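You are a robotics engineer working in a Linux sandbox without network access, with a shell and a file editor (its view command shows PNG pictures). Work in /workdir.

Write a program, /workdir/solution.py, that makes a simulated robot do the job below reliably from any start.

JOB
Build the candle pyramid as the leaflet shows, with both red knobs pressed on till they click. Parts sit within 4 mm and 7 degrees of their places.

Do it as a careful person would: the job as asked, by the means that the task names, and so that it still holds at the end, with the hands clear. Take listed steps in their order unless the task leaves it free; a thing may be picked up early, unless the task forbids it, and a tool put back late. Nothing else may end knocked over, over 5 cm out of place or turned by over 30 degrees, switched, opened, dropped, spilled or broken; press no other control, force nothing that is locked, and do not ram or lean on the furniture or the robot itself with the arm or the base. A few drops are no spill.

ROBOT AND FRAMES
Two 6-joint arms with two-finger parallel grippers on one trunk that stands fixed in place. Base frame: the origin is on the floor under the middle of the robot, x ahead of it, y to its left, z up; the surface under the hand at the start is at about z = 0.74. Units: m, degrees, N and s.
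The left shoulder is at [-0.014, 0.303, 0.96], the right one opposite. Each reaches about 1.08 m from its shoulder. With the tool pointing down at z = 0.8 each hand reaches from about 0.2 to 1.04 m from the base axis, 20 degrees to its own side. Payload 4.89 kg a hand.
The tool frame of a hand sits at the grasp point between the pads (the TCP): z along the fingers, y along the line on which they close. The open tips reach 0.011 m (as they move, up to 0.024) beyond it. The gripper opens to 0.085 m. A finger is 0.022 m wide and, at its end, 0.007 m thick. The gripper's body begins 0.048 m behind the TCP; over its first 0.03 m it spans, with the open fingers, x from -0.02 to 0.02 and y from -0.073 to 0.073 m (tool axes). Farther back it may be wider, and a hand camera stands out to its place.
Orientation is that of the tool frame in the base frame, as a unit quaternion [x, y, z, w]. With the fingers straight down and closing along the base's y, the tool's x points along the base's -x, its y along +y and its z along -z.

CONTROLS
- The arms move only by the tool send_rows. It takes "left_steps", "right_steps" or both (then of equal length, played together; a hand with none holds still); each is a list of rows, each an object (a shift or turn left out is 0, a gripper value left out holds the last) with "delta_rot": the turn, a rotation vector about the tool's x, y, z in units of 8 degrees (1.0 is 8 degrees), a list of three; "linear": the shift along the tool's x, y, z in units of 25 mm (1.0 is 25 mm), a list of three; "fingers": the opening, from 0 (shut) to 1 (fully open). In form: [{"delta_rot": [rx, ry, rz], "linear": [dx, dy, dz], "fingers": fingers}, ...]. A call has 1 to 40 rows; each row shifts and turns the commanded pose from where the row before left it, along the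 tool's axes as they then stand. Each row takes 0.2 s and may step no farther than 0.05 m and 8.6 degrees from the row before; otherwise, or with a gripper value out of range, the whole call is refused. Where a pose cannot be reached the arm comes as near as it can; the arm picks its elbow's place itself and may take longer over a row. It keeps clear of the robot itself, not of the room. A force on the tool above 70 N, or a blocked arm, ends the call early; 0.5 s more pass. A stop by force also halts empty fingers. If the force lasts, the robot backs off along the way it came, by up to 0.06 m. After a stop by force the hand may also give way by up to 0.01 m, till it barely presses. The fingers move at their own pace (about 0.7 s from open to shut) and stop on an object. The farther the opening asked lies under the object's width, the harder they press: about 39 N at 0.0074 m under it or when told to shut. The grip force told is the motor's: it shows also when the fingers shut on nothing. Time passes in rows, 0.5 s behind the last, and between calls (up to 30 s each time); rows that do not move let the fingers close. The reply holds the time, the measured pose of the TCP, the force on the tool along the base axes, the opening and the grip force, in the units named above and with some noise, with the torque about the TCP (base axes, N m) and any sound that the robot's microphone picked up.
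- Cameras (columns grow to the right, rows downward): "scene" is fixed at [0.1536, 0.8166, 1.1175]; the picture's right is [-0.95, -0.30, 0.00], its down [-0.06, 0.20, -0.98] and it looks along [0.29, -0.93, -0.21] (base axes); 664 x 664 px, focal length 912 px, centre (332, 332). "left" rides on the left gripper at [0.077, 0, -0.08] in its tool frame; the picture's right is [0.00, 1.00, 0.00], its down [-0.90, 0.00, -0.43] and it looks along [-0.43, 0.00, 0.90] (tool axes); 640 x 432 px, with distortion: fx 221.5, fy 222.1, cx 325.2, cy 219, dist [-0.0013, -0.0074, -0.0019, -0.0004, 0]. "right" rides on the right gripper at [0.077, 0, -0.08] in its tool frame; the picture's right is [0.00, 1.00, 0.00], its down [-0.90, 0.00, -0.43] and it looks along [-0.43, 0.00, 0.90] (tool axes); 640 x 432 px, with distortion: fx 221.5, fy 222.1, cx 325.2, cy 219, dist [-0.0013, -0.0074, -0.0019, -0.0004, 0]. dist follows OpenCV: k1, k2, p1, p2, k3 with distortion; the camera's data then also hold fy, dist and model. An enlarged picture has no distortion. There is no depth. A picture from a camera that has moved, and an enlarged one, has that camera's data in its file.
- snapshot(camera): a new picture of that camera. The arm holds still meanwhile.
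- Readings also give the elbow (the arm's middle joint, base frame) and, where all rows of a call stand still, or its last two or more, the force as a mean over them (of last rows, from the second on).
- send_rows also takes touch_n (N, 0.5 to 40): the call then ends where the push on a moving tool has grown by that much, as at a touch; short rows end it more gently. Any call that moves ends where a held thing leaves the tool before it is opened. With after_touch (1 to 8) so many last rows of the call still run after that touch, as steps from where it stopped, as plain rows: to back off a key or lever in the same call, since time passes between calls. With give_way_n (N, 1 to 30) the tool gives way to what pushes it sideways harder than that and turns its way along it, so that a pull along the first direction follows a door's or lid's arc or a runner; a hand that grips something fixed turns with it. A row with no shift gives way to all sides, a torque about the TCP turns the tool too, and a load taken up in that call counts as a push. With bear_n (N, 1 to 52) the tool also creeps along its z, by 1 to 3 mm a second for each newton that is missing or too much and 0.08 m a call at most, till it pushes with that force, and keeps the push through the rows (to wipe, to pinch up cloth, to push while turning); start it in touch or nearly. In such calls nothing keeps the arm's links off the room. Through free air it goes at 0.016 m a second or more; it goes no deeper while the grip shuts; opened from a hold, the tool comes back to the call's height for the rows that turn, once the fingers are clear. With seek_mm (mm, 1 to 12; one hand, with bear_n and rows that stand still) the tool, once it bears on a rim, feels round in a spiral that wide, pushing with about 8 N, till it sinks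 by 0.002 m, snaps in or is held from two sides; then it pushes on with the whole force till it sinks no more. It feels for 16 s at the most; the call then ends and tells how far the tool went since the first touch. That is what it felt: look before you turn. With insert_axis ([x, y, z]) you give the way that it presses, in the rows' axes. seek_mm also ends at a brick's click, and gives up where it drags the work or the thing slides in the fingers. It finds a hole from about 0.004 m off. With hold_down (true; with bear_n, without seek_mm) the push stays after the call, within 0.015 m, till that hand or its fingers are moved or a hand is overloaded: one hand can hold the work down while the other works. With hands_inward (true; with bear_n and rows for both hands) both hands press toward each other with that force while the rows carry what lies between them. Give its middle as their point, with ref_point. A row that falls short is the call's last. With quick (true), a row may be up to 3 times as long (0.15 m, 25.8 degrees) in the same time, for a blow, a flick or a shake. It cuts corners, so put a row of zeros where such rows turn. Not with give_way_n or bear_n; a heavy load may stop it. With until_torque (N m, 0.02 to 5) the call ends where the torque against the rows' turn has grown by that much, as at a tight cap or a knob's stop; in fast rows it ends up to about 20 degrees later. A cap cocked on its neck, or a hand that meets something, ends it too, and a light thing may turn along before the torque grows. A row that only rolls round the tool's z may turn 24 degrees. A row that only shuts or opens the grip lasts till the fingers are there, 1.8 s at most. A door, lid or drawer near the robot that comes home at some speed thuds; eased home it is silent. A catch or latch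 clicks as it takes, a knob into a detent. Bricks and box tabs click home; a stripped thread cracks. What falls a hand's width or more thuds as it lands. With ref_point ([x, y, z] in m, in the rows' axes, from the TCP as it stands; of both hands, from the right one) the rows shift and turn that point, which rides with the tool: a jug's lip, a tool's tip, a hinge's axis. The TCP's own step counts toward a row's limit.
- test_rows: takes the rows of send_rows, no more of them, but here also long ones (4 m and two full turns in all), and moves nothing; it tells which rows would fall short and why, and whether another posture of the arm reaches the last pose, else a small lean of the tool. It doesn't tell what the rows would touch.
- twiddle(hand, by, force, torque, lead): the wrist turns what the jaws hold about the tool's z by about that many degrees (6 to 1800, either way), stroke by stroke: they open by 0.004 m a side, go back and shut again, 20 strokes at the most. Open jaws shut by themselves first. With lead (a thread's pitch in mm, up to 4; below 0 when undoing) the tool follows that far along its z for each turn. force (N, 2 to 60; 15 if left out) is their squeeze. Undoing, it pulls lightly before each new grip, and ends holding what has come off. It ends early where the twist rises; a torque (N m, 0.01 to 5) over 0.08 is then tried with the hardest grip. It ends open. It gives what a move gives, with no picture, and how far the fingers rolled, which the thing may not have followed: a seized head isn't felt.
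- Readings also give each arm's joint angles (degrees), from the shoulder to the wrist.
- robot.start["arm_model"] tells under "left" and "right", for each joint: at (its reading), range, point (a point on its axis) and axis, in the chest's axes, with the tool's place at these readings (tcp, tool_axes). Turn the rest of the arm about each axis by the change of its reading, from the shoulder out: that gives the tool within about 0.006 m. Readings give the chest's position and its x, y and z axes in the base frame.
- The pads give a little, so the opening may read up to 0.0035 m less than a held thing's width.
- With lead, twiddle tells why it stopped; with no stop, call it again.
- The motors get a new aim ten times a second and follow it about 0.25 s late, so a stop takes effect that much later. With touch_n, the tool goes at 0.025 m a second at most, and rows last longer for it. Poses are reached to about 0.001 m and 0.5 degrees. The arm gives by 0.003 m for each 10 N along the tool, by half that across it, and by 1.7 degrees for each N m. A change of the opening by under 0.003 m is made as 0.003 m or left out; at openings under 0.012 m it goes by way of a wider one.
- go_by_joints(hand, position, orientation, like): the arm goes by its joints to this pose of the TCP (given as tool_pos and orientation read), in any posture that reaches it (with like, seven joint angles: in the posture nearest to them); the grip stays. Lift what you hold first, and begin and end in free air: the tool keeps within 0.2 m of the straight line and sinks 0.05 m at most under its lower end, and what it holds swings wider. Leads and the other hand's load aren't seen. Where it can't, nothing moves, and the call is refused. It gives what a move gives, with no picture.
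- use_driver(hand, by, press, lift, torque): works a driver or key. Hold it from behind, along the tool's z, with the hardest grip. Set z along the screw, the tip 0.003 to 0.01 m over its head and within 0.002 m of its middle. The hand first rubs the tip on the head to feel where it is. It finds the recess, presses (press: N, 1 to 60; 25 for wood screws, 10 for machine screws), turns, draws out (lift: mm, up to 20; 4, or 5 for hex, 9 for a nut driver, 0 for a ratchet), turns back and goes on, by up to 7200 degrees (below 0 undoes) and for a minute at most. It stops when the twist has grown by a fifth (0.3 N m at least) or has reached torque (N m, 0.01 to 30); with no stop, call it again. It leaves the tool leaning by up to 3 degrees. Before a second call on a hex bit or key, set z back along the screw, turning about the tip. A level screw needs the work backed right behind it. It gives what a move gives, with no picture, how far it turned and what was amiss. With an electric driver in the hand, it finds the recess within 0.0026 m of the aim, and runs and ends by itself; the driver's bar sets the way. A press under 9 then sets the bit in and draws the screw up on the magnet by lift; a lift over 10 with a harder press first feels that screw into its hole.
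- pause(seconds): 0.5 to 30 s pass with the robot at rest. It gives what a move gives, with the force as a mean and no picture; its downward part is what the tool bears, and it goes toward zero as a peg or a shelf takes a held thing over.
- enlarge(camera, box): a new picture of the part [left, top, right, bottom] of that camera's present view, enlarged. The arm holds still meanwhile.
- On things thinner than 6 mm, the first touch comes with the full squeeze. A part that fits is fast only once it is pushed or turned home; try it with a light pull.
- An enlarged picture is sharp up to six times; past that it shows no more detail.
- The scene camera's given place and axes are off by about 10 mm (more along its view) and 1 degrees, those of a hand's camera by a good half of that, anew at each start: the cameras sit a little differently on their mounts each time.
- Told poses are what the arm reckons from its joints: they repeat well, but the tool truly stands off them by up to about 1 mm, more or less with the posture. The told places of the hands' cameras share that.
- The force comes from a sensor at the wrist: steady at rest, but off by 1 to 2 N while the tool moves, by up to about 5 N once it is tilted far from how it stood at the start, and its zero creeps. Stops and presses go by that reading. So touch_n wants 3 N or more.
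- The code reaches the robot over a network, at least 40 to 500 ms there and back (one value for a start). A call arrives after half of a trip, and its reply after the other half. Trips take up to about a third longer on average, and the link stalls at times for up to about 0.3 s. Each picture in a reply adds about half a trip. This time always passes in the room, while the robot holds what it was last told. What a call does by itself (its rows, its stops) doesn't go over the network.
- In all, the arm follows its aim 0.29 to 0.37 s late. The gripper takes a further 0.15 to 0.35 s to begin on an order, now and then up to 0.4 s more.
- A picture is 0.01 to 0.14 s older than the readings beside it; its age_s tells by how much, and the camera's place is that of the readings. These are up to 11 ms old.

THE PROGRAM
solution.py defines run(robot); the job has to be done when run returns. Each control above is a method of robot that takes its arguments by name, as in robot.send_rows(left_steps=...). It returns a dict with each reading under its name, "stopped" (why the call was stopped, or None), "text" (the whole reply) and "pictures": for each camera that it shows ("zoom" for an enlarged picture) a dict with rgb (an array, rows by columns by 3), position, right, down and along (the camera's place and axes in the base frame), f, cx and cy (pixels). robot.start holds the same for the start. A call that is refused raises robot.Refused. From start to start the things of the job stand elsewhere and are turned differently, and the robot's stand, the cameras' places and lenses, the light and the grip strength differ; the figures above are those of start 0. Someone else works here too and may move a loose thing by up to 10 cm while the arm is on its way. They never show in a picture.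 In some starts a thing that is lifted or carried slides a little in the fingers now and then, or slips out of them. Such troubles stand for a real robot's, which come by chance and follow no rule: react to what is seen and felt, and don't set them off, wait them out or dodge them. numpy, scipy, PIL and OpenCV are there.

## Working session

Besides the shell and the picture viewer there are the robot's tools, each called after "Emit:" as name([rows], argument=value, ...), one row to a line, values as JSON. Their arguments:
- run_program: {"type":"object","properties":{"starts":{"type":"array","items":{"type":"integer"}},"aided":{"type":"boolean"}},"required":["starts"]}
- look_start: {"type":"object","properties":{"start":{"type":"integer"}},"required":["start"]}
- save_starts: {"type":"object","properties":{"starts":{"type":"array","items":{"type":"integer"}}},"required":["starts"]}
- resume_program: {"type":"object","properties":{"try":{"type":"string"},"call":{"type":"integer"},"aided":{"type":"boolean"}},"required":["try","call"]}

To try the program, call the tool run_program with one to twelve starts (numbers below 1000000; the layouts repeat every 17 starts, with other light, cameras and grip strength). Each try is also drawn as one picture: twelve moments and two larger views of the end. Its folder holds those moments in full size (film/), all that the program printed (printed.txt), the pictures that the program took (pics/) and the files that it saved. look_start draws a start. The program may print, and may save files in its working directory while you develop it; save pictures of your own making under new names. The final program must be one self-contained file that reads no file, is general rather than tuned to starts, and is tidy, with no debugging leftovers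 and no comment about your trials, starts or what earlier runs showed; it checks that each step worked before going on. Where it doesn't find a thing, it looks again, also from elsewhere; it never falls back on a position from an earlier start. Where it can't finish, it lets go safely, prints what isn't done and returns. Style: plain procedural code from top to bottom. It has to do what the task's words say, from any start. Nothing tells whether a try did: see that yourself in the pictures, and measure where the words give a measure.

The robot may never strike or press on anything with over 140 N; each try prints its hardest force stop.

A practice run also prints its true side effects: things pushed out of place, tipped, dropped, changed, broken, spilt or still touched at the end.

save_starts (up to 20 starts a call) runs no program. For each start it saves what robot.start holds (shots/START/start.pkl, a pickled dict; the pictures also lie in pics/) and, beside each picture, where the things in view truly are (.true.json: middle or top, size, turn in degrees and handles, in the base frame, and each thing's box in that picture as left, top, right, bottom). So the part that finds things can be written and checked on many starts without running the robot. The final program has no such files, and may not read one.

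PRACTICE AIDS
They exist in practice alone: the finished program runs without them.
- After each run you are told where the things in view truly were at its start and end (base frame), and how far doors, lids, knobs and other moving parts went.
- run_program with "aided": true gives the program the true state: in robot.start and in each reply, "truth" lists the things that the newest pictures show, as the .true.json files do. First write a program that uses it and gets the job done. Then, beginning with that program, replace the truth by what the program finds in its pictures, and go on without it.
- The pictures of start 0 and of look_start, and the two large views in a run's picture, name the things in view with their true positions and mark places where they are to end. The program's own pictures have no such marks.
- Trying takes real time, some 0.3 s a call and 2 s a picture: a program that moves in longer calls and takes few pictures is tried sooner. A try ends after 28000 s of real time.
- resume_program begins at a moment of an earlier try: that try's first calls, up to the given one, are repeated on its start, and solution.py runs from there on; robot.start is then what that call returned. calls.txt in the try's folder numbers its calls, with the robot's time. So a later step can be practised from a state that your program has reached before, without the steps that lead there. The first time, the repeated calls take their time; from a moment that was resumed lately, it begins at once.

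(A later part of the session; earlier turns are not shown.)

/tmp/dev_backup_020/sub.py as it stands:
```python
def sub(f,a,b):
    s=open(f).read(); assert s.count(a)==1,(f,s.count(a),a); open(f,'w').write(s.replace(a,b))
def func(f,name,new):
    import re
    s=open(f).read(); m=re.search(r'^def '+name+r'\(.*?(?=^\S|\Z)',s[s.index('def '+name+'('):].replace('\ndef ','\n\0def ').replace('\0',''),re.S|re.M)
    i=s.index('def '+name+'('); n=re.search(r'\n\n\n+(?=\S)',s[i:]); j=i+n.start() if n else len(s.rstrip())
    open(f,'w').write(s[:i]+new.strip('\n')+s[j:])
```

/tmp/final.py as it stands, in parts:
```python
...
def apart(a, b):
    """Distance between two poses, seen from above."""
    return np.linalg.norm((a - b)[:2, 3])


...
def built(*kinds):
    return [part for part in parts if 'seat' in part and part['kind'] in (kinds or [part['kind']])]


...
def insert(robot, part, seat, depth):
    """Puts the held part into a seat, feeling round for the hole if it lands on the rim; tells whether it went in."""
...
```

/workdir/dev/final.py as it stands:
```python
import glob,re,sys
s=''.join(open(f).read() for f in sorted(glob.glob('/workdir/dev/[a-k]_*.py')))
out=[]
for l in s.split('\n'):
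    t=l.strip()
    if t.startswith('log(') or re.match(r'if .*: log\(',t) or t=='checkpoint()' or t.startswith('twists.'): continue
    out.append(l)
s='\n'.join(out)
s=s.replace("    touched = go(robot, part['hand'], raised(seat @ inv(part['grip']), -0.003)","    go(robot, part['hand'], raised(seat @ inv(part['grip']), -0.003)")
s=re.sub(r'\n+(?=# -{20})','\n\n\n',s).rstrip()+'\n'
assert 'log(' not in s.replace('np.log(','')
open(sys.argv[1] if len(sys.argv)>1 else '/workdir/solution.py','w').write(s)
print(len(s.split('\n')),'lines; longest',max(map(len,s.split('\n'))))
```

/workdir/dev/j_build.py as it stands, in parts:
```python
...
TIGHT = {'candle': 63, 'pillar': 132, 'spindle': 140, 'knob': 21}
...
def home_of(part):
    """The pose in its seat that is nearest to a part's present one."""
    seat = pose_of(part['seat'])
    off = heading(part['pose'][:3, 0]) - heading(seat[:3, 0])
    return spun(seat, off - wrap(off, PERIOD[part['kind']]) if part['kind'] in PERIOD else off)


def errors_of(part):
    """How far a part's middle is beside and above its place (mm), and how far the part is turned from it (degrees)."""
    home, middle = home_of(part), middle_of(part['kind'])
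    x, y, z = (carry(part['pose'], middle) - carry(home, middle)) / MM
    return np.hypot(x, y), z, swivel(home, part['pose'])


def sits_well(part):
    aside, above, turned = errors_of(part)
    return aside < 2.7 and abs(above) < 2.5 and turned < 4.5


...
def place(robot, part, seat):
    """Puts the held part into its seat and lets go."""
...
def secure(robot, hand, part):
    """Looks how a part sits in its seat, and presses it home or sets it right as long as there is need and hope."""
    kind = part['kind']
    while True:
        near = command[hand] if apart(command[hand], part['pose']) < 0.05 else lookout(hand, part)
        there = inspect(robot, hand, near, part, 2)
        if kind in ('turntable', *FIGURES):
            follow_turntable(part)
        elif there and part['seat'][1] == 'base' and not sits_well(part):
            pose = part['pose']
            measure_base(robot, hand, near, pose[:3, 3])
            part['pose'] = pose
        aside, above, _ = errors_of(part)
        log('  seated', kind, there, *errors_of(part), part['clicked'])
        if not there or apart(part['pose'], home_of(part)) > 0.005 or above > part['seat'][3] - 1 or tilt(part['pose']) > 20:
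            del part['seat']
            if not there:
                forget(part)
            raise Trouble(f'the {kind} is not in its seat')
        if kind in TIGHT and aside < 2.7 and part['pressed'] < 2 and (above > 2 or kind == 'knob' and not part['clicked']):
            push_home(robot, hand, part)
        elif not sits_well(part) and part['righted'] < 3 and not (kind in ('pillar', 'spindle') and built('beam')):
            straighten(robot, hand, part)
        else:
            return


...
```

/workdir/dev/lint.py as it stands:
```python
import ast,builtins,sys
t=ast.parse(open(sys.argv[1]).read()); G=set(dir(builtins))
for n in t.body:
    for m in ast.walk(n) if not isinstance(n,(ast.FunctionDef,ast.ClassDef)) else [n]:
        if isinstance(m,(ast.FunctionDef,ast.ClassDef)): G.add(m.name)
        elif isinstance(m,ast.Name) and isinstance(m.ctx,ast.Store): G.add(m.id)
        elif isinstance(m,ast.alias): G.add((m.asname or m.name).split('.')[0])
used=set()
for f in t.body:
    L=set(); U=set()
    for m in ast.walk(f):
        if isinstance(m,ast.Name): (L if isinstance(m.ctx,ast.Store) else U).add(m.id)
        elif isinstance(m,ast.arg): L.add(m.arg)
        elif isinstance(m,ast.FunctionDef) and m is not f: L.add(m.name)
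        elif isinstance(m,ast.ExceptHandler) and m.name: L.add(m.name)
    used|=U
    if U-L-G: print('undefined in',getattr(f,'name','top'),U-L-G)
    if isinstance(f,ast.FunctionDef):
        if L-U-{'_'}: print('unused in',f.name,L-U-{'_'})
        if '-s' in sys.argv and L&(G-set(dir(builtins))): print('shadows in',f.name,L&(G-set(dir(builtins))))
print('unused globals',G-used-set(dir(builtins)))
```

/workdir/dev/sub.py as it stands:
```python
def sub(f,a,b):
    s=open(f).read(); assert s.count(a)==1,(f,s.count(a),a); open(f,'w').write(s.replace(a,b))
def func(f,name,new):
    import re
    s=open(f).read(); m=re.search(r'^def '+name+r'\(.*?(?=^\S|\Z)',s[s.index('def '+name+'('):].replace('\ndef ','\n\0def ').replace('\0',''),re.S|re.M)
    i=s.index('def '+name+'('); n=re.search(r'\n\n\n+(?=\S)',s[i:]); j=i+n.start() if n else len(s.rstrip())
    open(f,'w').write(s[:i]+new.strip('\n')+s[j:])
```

```bash
cd /workdir/runs; mkdir -p ../bak/066; cp ../dev/[a-k]_*.py ../bak/066/; sed -n '/spindle (0, 0, 19)/,$p' 066_start521/log.txt | cut -c1-190; grep real 066*/log.txt
```

```text
[1007|557] spindle (0, 0, 19) left ('slant', 0, 'wide', 8, 'firm', np.float64(11.0), 'cost', np.float64(0.01)) 
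[1031|563]   inspect spindle [95, 96] share 0.93 moved [ 2.37  0.28 -1.48] at [0.6  0.25 0.75] tilt 0.36
[1031|563] spindle (0, 0, 19) left ('slant', 0, 'wide', 8, 'firm', np.float64(11.0), 'cost', np.float64(0.01)) 
[1046|570]   shut 7.5 [ 0.3 -0.2  0.3] [-0.31  0.21  0.41]
[1049|571]    carry [[0.6, 0.25, 0.92], [0.6, 0.25, 0.96], [0.75, 0.06, 0.96], [0.75, 0.06, 0.94]]
[1054|573]    carry [[0.75, 0.06, 0.94], [0.75, 0.06, 0.98], [0.76, -0.0, 0.98], [0.76, -0.0, 0.98]]
[1057|576]    carry [[0.76, -0.0, 0.98], [0.76, -0.0, 0.98], [0.72, 0.09, 0.98], [0.69, 0.03, 0.98], [0.69, 0.03, 0.94]]
[1062|579]   inspect turntable [97, 98] share 0.77 moved [-0.28  0.32  0.24] at [0.75 0.06 0.75] tilt 0.49
[1065|582]    grip 99 0.91 0.92
[1065|582]   grip 99 share 0.91 shift [0.08 0.03 0.19] foot [ 0.07 -0.15  0.19] turn [ 0.05 -0.02  0.  ]
[1077|587]   lower [-0.1   0.56  0.59] [ 0.  -0.4  0.6] True []
[1087|595]   inspect spindle [100, 101] share 0.9 moved [-0.17  0.49  0.49] at [0.75 0.06 0.77] tilt 0.58
[1087|595]   seated spindle True 0.74 0.49 0.58 False
[1087|595] beam (0, 0, 100) right ('slant', 0, 'wide', 24, 'firm', np.float64(7.0), 'cost', np.float64(0.81)) 
[1105|604]   inspect beam [102, 103] share 0.97 moved [-0.11  0.46 -0.28] at [ 0.8  -0.23  0.76] tilt 0.18
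[1105|604] beam (0, 0, 100) right ('slant', 0, 'wide', 24, 'firm', np.float64(7.0), 'cost', np.float64(0.41)) 
[1118|611]   shut 23.9 [ 0.1 -0.7 -0.5] [-0.05 -0.14  0.46]
[1120|612]    carry [[0.8, -0.23, 0.81], [0.8, -0.23, 0.96], [0.75, 0.06, 0.96], [0.75, 0.06, 0.96]]
[1131|620]   top pillar [104, 105] share 0.79 moved [-1.59  1.9   0.18] tilt 0.46
[1138|626]   top pillar [106, 107] share 0.84 moved [-1.31  2.23 -0.19] tilt 0.05
[1145|632]   top spindle [108, 109] share 0.97 moved [-0.77  2.08  0.17] tilt 0.28
[1148|635]    grip 110 0.86 0.86
[1148|635]   grip 110 share 0.86 shift [-0.16 -0.07  0.23] foot [-0.03 -0.17  0.23] turn [-0.01 -0.06 -0.01]
[1155|638]   lower [ 0.29 -0.   -2.37] [ 0.2 -0.7 -0.3] False []
[1164|642]   lower [-0.17 -0.    0.52] [-0.4 -1.   5.6] False []
[1178|652]   inspect beam [111, 112] share 0.99 moved [ 0.15 -0.03 -0.31] at [0.74 0.06 0.86] tilt 0.03
[1178|652]   seated beam True 2.44 -0.21 0.07 False
[1178|652] knob (70, 0, 112) right ('slant', 0, 'wide', 24, 'firm', np.float64(8.0), 'cost', np.float64(0.22)) 
[1190|659]   inspect knob [113, 114] share 0.85 moved [ 0.62 -0.61 -0.86] at [ 0.87 -0.32  0.76] tilt 0.25
[1190|659] knob (70, 0, 112) right ('slant', 0, 'wide', 24, 'firm', np.float64(8.0), 'cost', np.float64(0.29)) 
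[1207|667]   shut 23.1 [ 0.6 -0.7  2. ] [0.42 0.53 1.88]
[1219|676]   top pillar [115, 116] share 0.83 moved [-0.02 -0.11  0.49] tilt 0.04
[1223|679]    grip 117 0.95 0.94
[1223|679]   grip 117 share 0.95 shift [ 0.08 -0.21 -0.52] foot [ 0.2  -0.08 -0.52] turn [0.01 0.12 0.  ]
[1231|683]   lower [ 0.27 -0.11  1.32] [ 0.5 -0.5  0.5] True []
[1240|691]   inspect knob [118, 119] share 0.65 moved [0.41 0.2  0.64] at [0.7  0.   0.87] tilt 0.2
[1240|691]   seated knob True 2.24 0.97 0.2 False
[1250|696]    tips [-0.07 -0.33 -7.33] []
[1256|699]    pressed 8.0 10.7 [ 0.3 -0.5] ['heard: snap']
[1270|710]   inspect knob [120, 121] share 0.82 moved [-0.29 -0.43 -0.56] at [0.7  0.   0.87] tilt 0.38
[1270|710]   seated knob True 2.11 0.41 0.38 True
[1270|710] knob (-70, 0, 112) right ('slant', 15, 'wide', 24, 'firm', np.float64(6.4), 'cost', np.float64(0.59)) 
[1278|716]   inspect knob [122, 123] share 0.92 moved [ 0.21  0.75 -1.17] at [ 0.95 -0.1   0.76] tilt 0.21
[1278|716] knob (-70, 0, 112) right ('slant', 15, 'wide', 24, 'firm', np.float64(6.4), 'cost', np.float64(0.62)) 
[1293|724]   shut 23.7 [ 0.1 -0.1  0.8] [-0.14 -0.61  0.2 ]
[1304|733]   top pillar [124, 125] share 0.91 moved [-0.21 -0.53  0.27] tilt 0.11
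[1308|736]    grip 126 0.71 0.73
[1308|736]   grip 126 share 0.71 shift [ 0.22 -0.21  0.47] foot [ 0.29 -0.05  0.47] turn [-0.07  0.11  0.  ]
[1318|741]   lower [-0.29  0.41  0.66] [-0.1 -0.2  4.9] False []
[1331|751]   inspect knob [127, 128] share 0.61 moved [-0.04  0.05  0.63] at [0.78 0.12 0.87] tilt 0.22
[1331|751]   seated knob True 2.58 1.26 0.22 False
[1344|758]    tips [ 0.01 -0.89 -7.04] []
[1354|763]    pressed 12.6 10.4 [-0.4 -0.7] ['heard: snap']
[1369|774]   inspect knob [129, 130] share 0.89 moved [ 0.15  0.33 -1.06] at [0.78 0.12 0.87] tilt 0.47
[1369|774]   seated knob True 2.65 0.2 0.47 True
[1392|785] review [131, 132, 133] 0.94 [0.47 0.03 0.1 ]
[1392|785]   review snowman 0.74 [0.84 0.16 0.58]
[1392|785]   review tree 0.75 [0.23 0.15 0.27]
[1392|785]   review turntable 0.91 [0.67 0.25 1.57]
[1392|785]   review candle 0.94 [0.64 1.12 0.94]
[1392|785]   review candle 0.86 [ 0.4  -1.81  0.38]
[1392|785]   review candle 0.91 [0.46 1.   0.3 ]
[1392|785]   review candle 0.84 [ 0.21 -0.26  0.33]
[1392|785]   review pillar 0.76 [0.28 0.33 0.23]
[1392|785]   review pillar 0.88 [0.27 0.64 0.19]
[1392|785]   review spindle 0.92 [1.3  0.92 0.28]
[1392|785]   review beam 0.7 [0.76 0.4  0.56]
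[1392|785]   review knob 0.88 [ 0.72 -0.27  0.57]
[1392|785]   review knob 0.78 [0.91 0.14 0.53]
[1392|785] wheel (0, 0, 137) right ('slant', 30, 'wide', 18, 'firm', np.float64(8.4), 'cost', np.float64(1.41)) 
[1422|793]   inspect wheel [134, 135] share 0.81 moved [ 2.14 -0.35 -1.19] at [ 1.04 -0.2   0.76] tilt 0.08
[1422|793] wheel (0, 0, 137) right ('slant', 30, 'wide', 18, 'firm', np.float64(8.4), 'cost', np.float64(1.06)) 
[1439|801]   shut 17.9 [ 1.  -0.3  0.7] [0.28 0.61 0.11]
[1441|802]    carry [[1.04, -0.2, 0.84], [1.04, -0.2, 0.98], [0.74, 0.05, 0.98], [0.74, 0.05, 0.98]]
[1452|810]   top spindle [136, 137] share 0.93 moved [-0.2   0.56 -0.11] tilt 0.18
[1455|813]    grip 138 0.53 0.59
[1455|813]    grip 138 0.59 0.59
[1455|813]   grip 138 share 0.59 shift [0.7  0.02 0.03] foot [0.55 0.06 0.03] turn [-0.21  0.25  0.24]
[1466|818]   lower [ 0.44  0.23 -1.05] [ 0.5 -0.8  5.2] False []
[1478|828]   inspect wheel [139, 140] share 0.84 moved [ 0.35 -0.14 -0.74] at [0.74 0.06 0.9 ] tilt 0.06
[1478|828]   seated wheel True 2.99 -0.26 0.32 False
[1493|834]   shut 17.2 [ 0.2 -0.6 -0.4] [-0.2  -0.01 -0.05]
[1493|835]    grip 141 0.86 0.88
[1493|835]   grip 141 share 0.86 shift [ 0.15 -0.09  0.06] foot [ 0.27 -0.03  0.06] turn [-0.19 -0.05 -0.25]
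[1497|837]   lower [ 0.21  0.38 -0.39] [-0.1 -0.1  4.4] False []
[1508|846]   inspect wheel [142, 143] share 0.9 moved [-2.24  2.39 -0.23] at [0.74 0.06 0.9 ] tilt 0.17
[1508|846]   seated wheel True 3.26 -0.23 0.33 False
[1519|851]   shut 17.2 [ 0.4 -0.6  0. ] [-0.08  0.09 -0.28]
[1519|852]    grip 144 0.85 0.87
[1519|852]   grip 144 share 0.85 shift [-0.05 -0.09  0.07] foot [ 0.03 -0.29  0.06] turn [-0.25  0.19 -0.19]
[1524|854]   lower [ 0.51  0.14 -0.27] [ 0.3 -0.7  4.7] False []
[1537|864]   inspect wheel [145, 146] share 0.87 moved [-2.1   2.15 -0.25] at [0.74 0.06 0.9 ] tilt 0.21
[1537|864]   seated wheel True 2.98 -0.25 0.34 False
[1548|869]   shut 17.2 [ 0.  -0.9  0.3] [-0.11  0.17 -0.56]
[1548|870]    grip 147 0.89 0.88
[1548|870]   grip 147 share 0.89 shift [-0.02 -0.12  0.17] foot [ 0.05 -0.25  0.17] turn [-0.17  0.18 -0.22]
[1552|872]   lower [ 0.5   0.36 -0.28] [-0.2 -0.6  4.4] False []
[1565|882]   inspect wheel [148, 149] share 0.88 moved [-2.04  2.01 -0.19] at [0.74 0.06 0.9 ] tilt 0.15
[1565|882]   seated wheel True 2.82 -0.19 0.36 False
[1578|886] real 2339.92
066_start511/log.txt:[1336|826] real 2021.1
066_start512/log.txt:[1208|840] real 1919.59
066_start514/log.txt:[1335|889] real 1969.69
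066_start517/log.txt:[1634|909] real 2384.37
066_start521/log.txt:[1578|886] real 2339.92
066_start523/log.txt:[1361|768] real 2035.75
066_start525/log.txt:[1767|1037] real 2546.07
066_start526/log.txt:[1501|865] real 2192.2
```

```bash
cd /workdir/dev && cat > /tmp/e.py <<'P'
from sub import *
sub('j_build.py','''def sits_well(part):
    aside, above, turned = errors_of(part)
    return aside < 2.7 and''','''def leeway():
    """How far (mm) a part may seem to be beside its place. Once the beam is on, it holds the rods upright."""
    return 4 if built('beam') else 2.7


def sits_well(part):
    aside, above, turned = errors_of(part)
    return aside < leeway() and''')
sub('j_build.py',"apart(part['pose'], home_of(part)) > 0.005 or","apart(part['pose'], home_of(part)) > 0.006 or")
sub('j_build.py',"if kind in TIGHT and aside < 2.7 and","if kind in TIGHT and aside < leeway() and")
P
PYTHONPATH=. python3 /tmp/e.py && python3 final.py && python3 lint.py ../solution.py && python3 -c "
import sys; sys.path.insert(0,'/workdir'); import solution; print('imports ok')"; mkdir -p ../bak/067; cp [a-k]_*.py ../solution.py ../bak/067/; grep -n "open(\|pickle\|truth\|print(\|import " ../solution.py; grep -n "^\s*#" ../solution.py | cut -c1-170; grep -n -A14 "^def find_all" ../solution.py; tail -24 ../solution.py
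```

```text
2115 lines; longest 132
unused globals {'run'}
imports ok
6:import functools
7:import itertools
9:import cv2
10:import numpy as np
11:from scipy import ndimage
12:from scipy.optimize import least_squares
13:from scipy.spatial import cKDTree
14:from scipy.spatial.distance import cdist
15:from scipy.spatial.transform import Rotation
2093:            print(f'The {hand} hand could not be put away: {trouble}.')
2108:            print(f'Setback: {trouble}.')
2114:    print('Not done: ' + ', '.join(undone) + '.' if undone else 'The pyramid is built.')
33:# ---------------------------------------------------------------- geometry
116:# ---------------------------------------------------------------- shapes
291:# ---------------------------------------------------------------- the arms
466:# ---------------------------------------------------------------- pictures
546:# ---------------------------------------------------------------- fitting a shape to the edges in pictures
616:    # Many random poses are rated on the edge profiles, and the best few are refined.
633:# ---------------------------------------------------------------- finding things by their colours
845:# A rod that lies on the base has its colour, so it is told by its edges too.
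1021:# ---------------------------------------------------------------- routes and grasps
1023:# For each kind: where along its axis it is gripped (from, best, to), its width there, how far the finger tips
1024:# pass that point, and the height on the part under which the tips must not go (all mm).
1028:# Other places at which a rod may be gripped to lay it down elsewhere.
1354:# ---------------------------------------------------------------- getting the lie of the table
1463:# ---------------------------------------------------------------- measuring from close by
1567:# ---------------------------------------------------------------- taking and placing
1688:        # The turntable slides away from a peg that comes down on the inner rim of a hole, but tips under one on the outer.
1799:# ---------------------------------------------------------------- building
1801:# The seats in the leaflet's order: what goes there, what it goes into or onto, its place (on the turntable, or else on
1802:# the base) and how deep it goes (mm).
1811:# The parts that may need a push, with the height of their tops (mm).
997:def find_all(views, close):
998-    """Takes stock of the furnishings and of all parts that are not yet built in, from views of the table and of the base."""
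999-    if 'leaflet' not in world:
1000-        find_leaflet(views)
1001-    find_boards(views)
1002-    chart = atlas(views, world['base'][:3, 3], 0.55)
1003-    for kind, count in COUNT.items():
1004-        found, share = find_loose(chart, kind, count - len(built(kind))), 1
1005-        for part in found:
1006-            pose, share = refit(part, views, 2.5)
1007-            if kind in FIGURES and share < 0.5:
1008-                part.update(find_near(part, views)[0])
1009-            elif tilt(part['pose']) < 8:
1010-                part['pose'] = pose
1011-        if close and (share < 0.5 or len(found + built(kind)) < count):
            park(robot, hand)
        except (Trouble, robot.Refused) as trouble:
            print(f'The {hand} hand could not be put away: {trouble}.')


def run(robot):
    wake(robot)
    setbacks = []
    while len(setbacks) < 20 and setbacks.count(len(built())) < 6:
        try:
            take_stock(robot, len(setbacks))
            while open_seats():
                if open_seats()[0][0] in (('spindle',), ('wheel',)):
                    review(robot)
                fill(robot, open_seats()[0])
            break
        except (Trouble, robot.Refused) as trouble:
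            print(f'Setback: {trouble}.')
            setbacks.append(len(built()))
    finish(robot)
    undone = [' or '.join(seat[0]) + ' not in place' for seat in open_seats()]
    undone += [part['kind'] + ' askew' for part in built() if not sits_well(part)]
    undone += ['no click heard from a knob' for part in built('knob') if not part['clicked']]
    print('Not done: ' + ', '.join(undone) + '.' if undone else 'The pyramid is built.')
```

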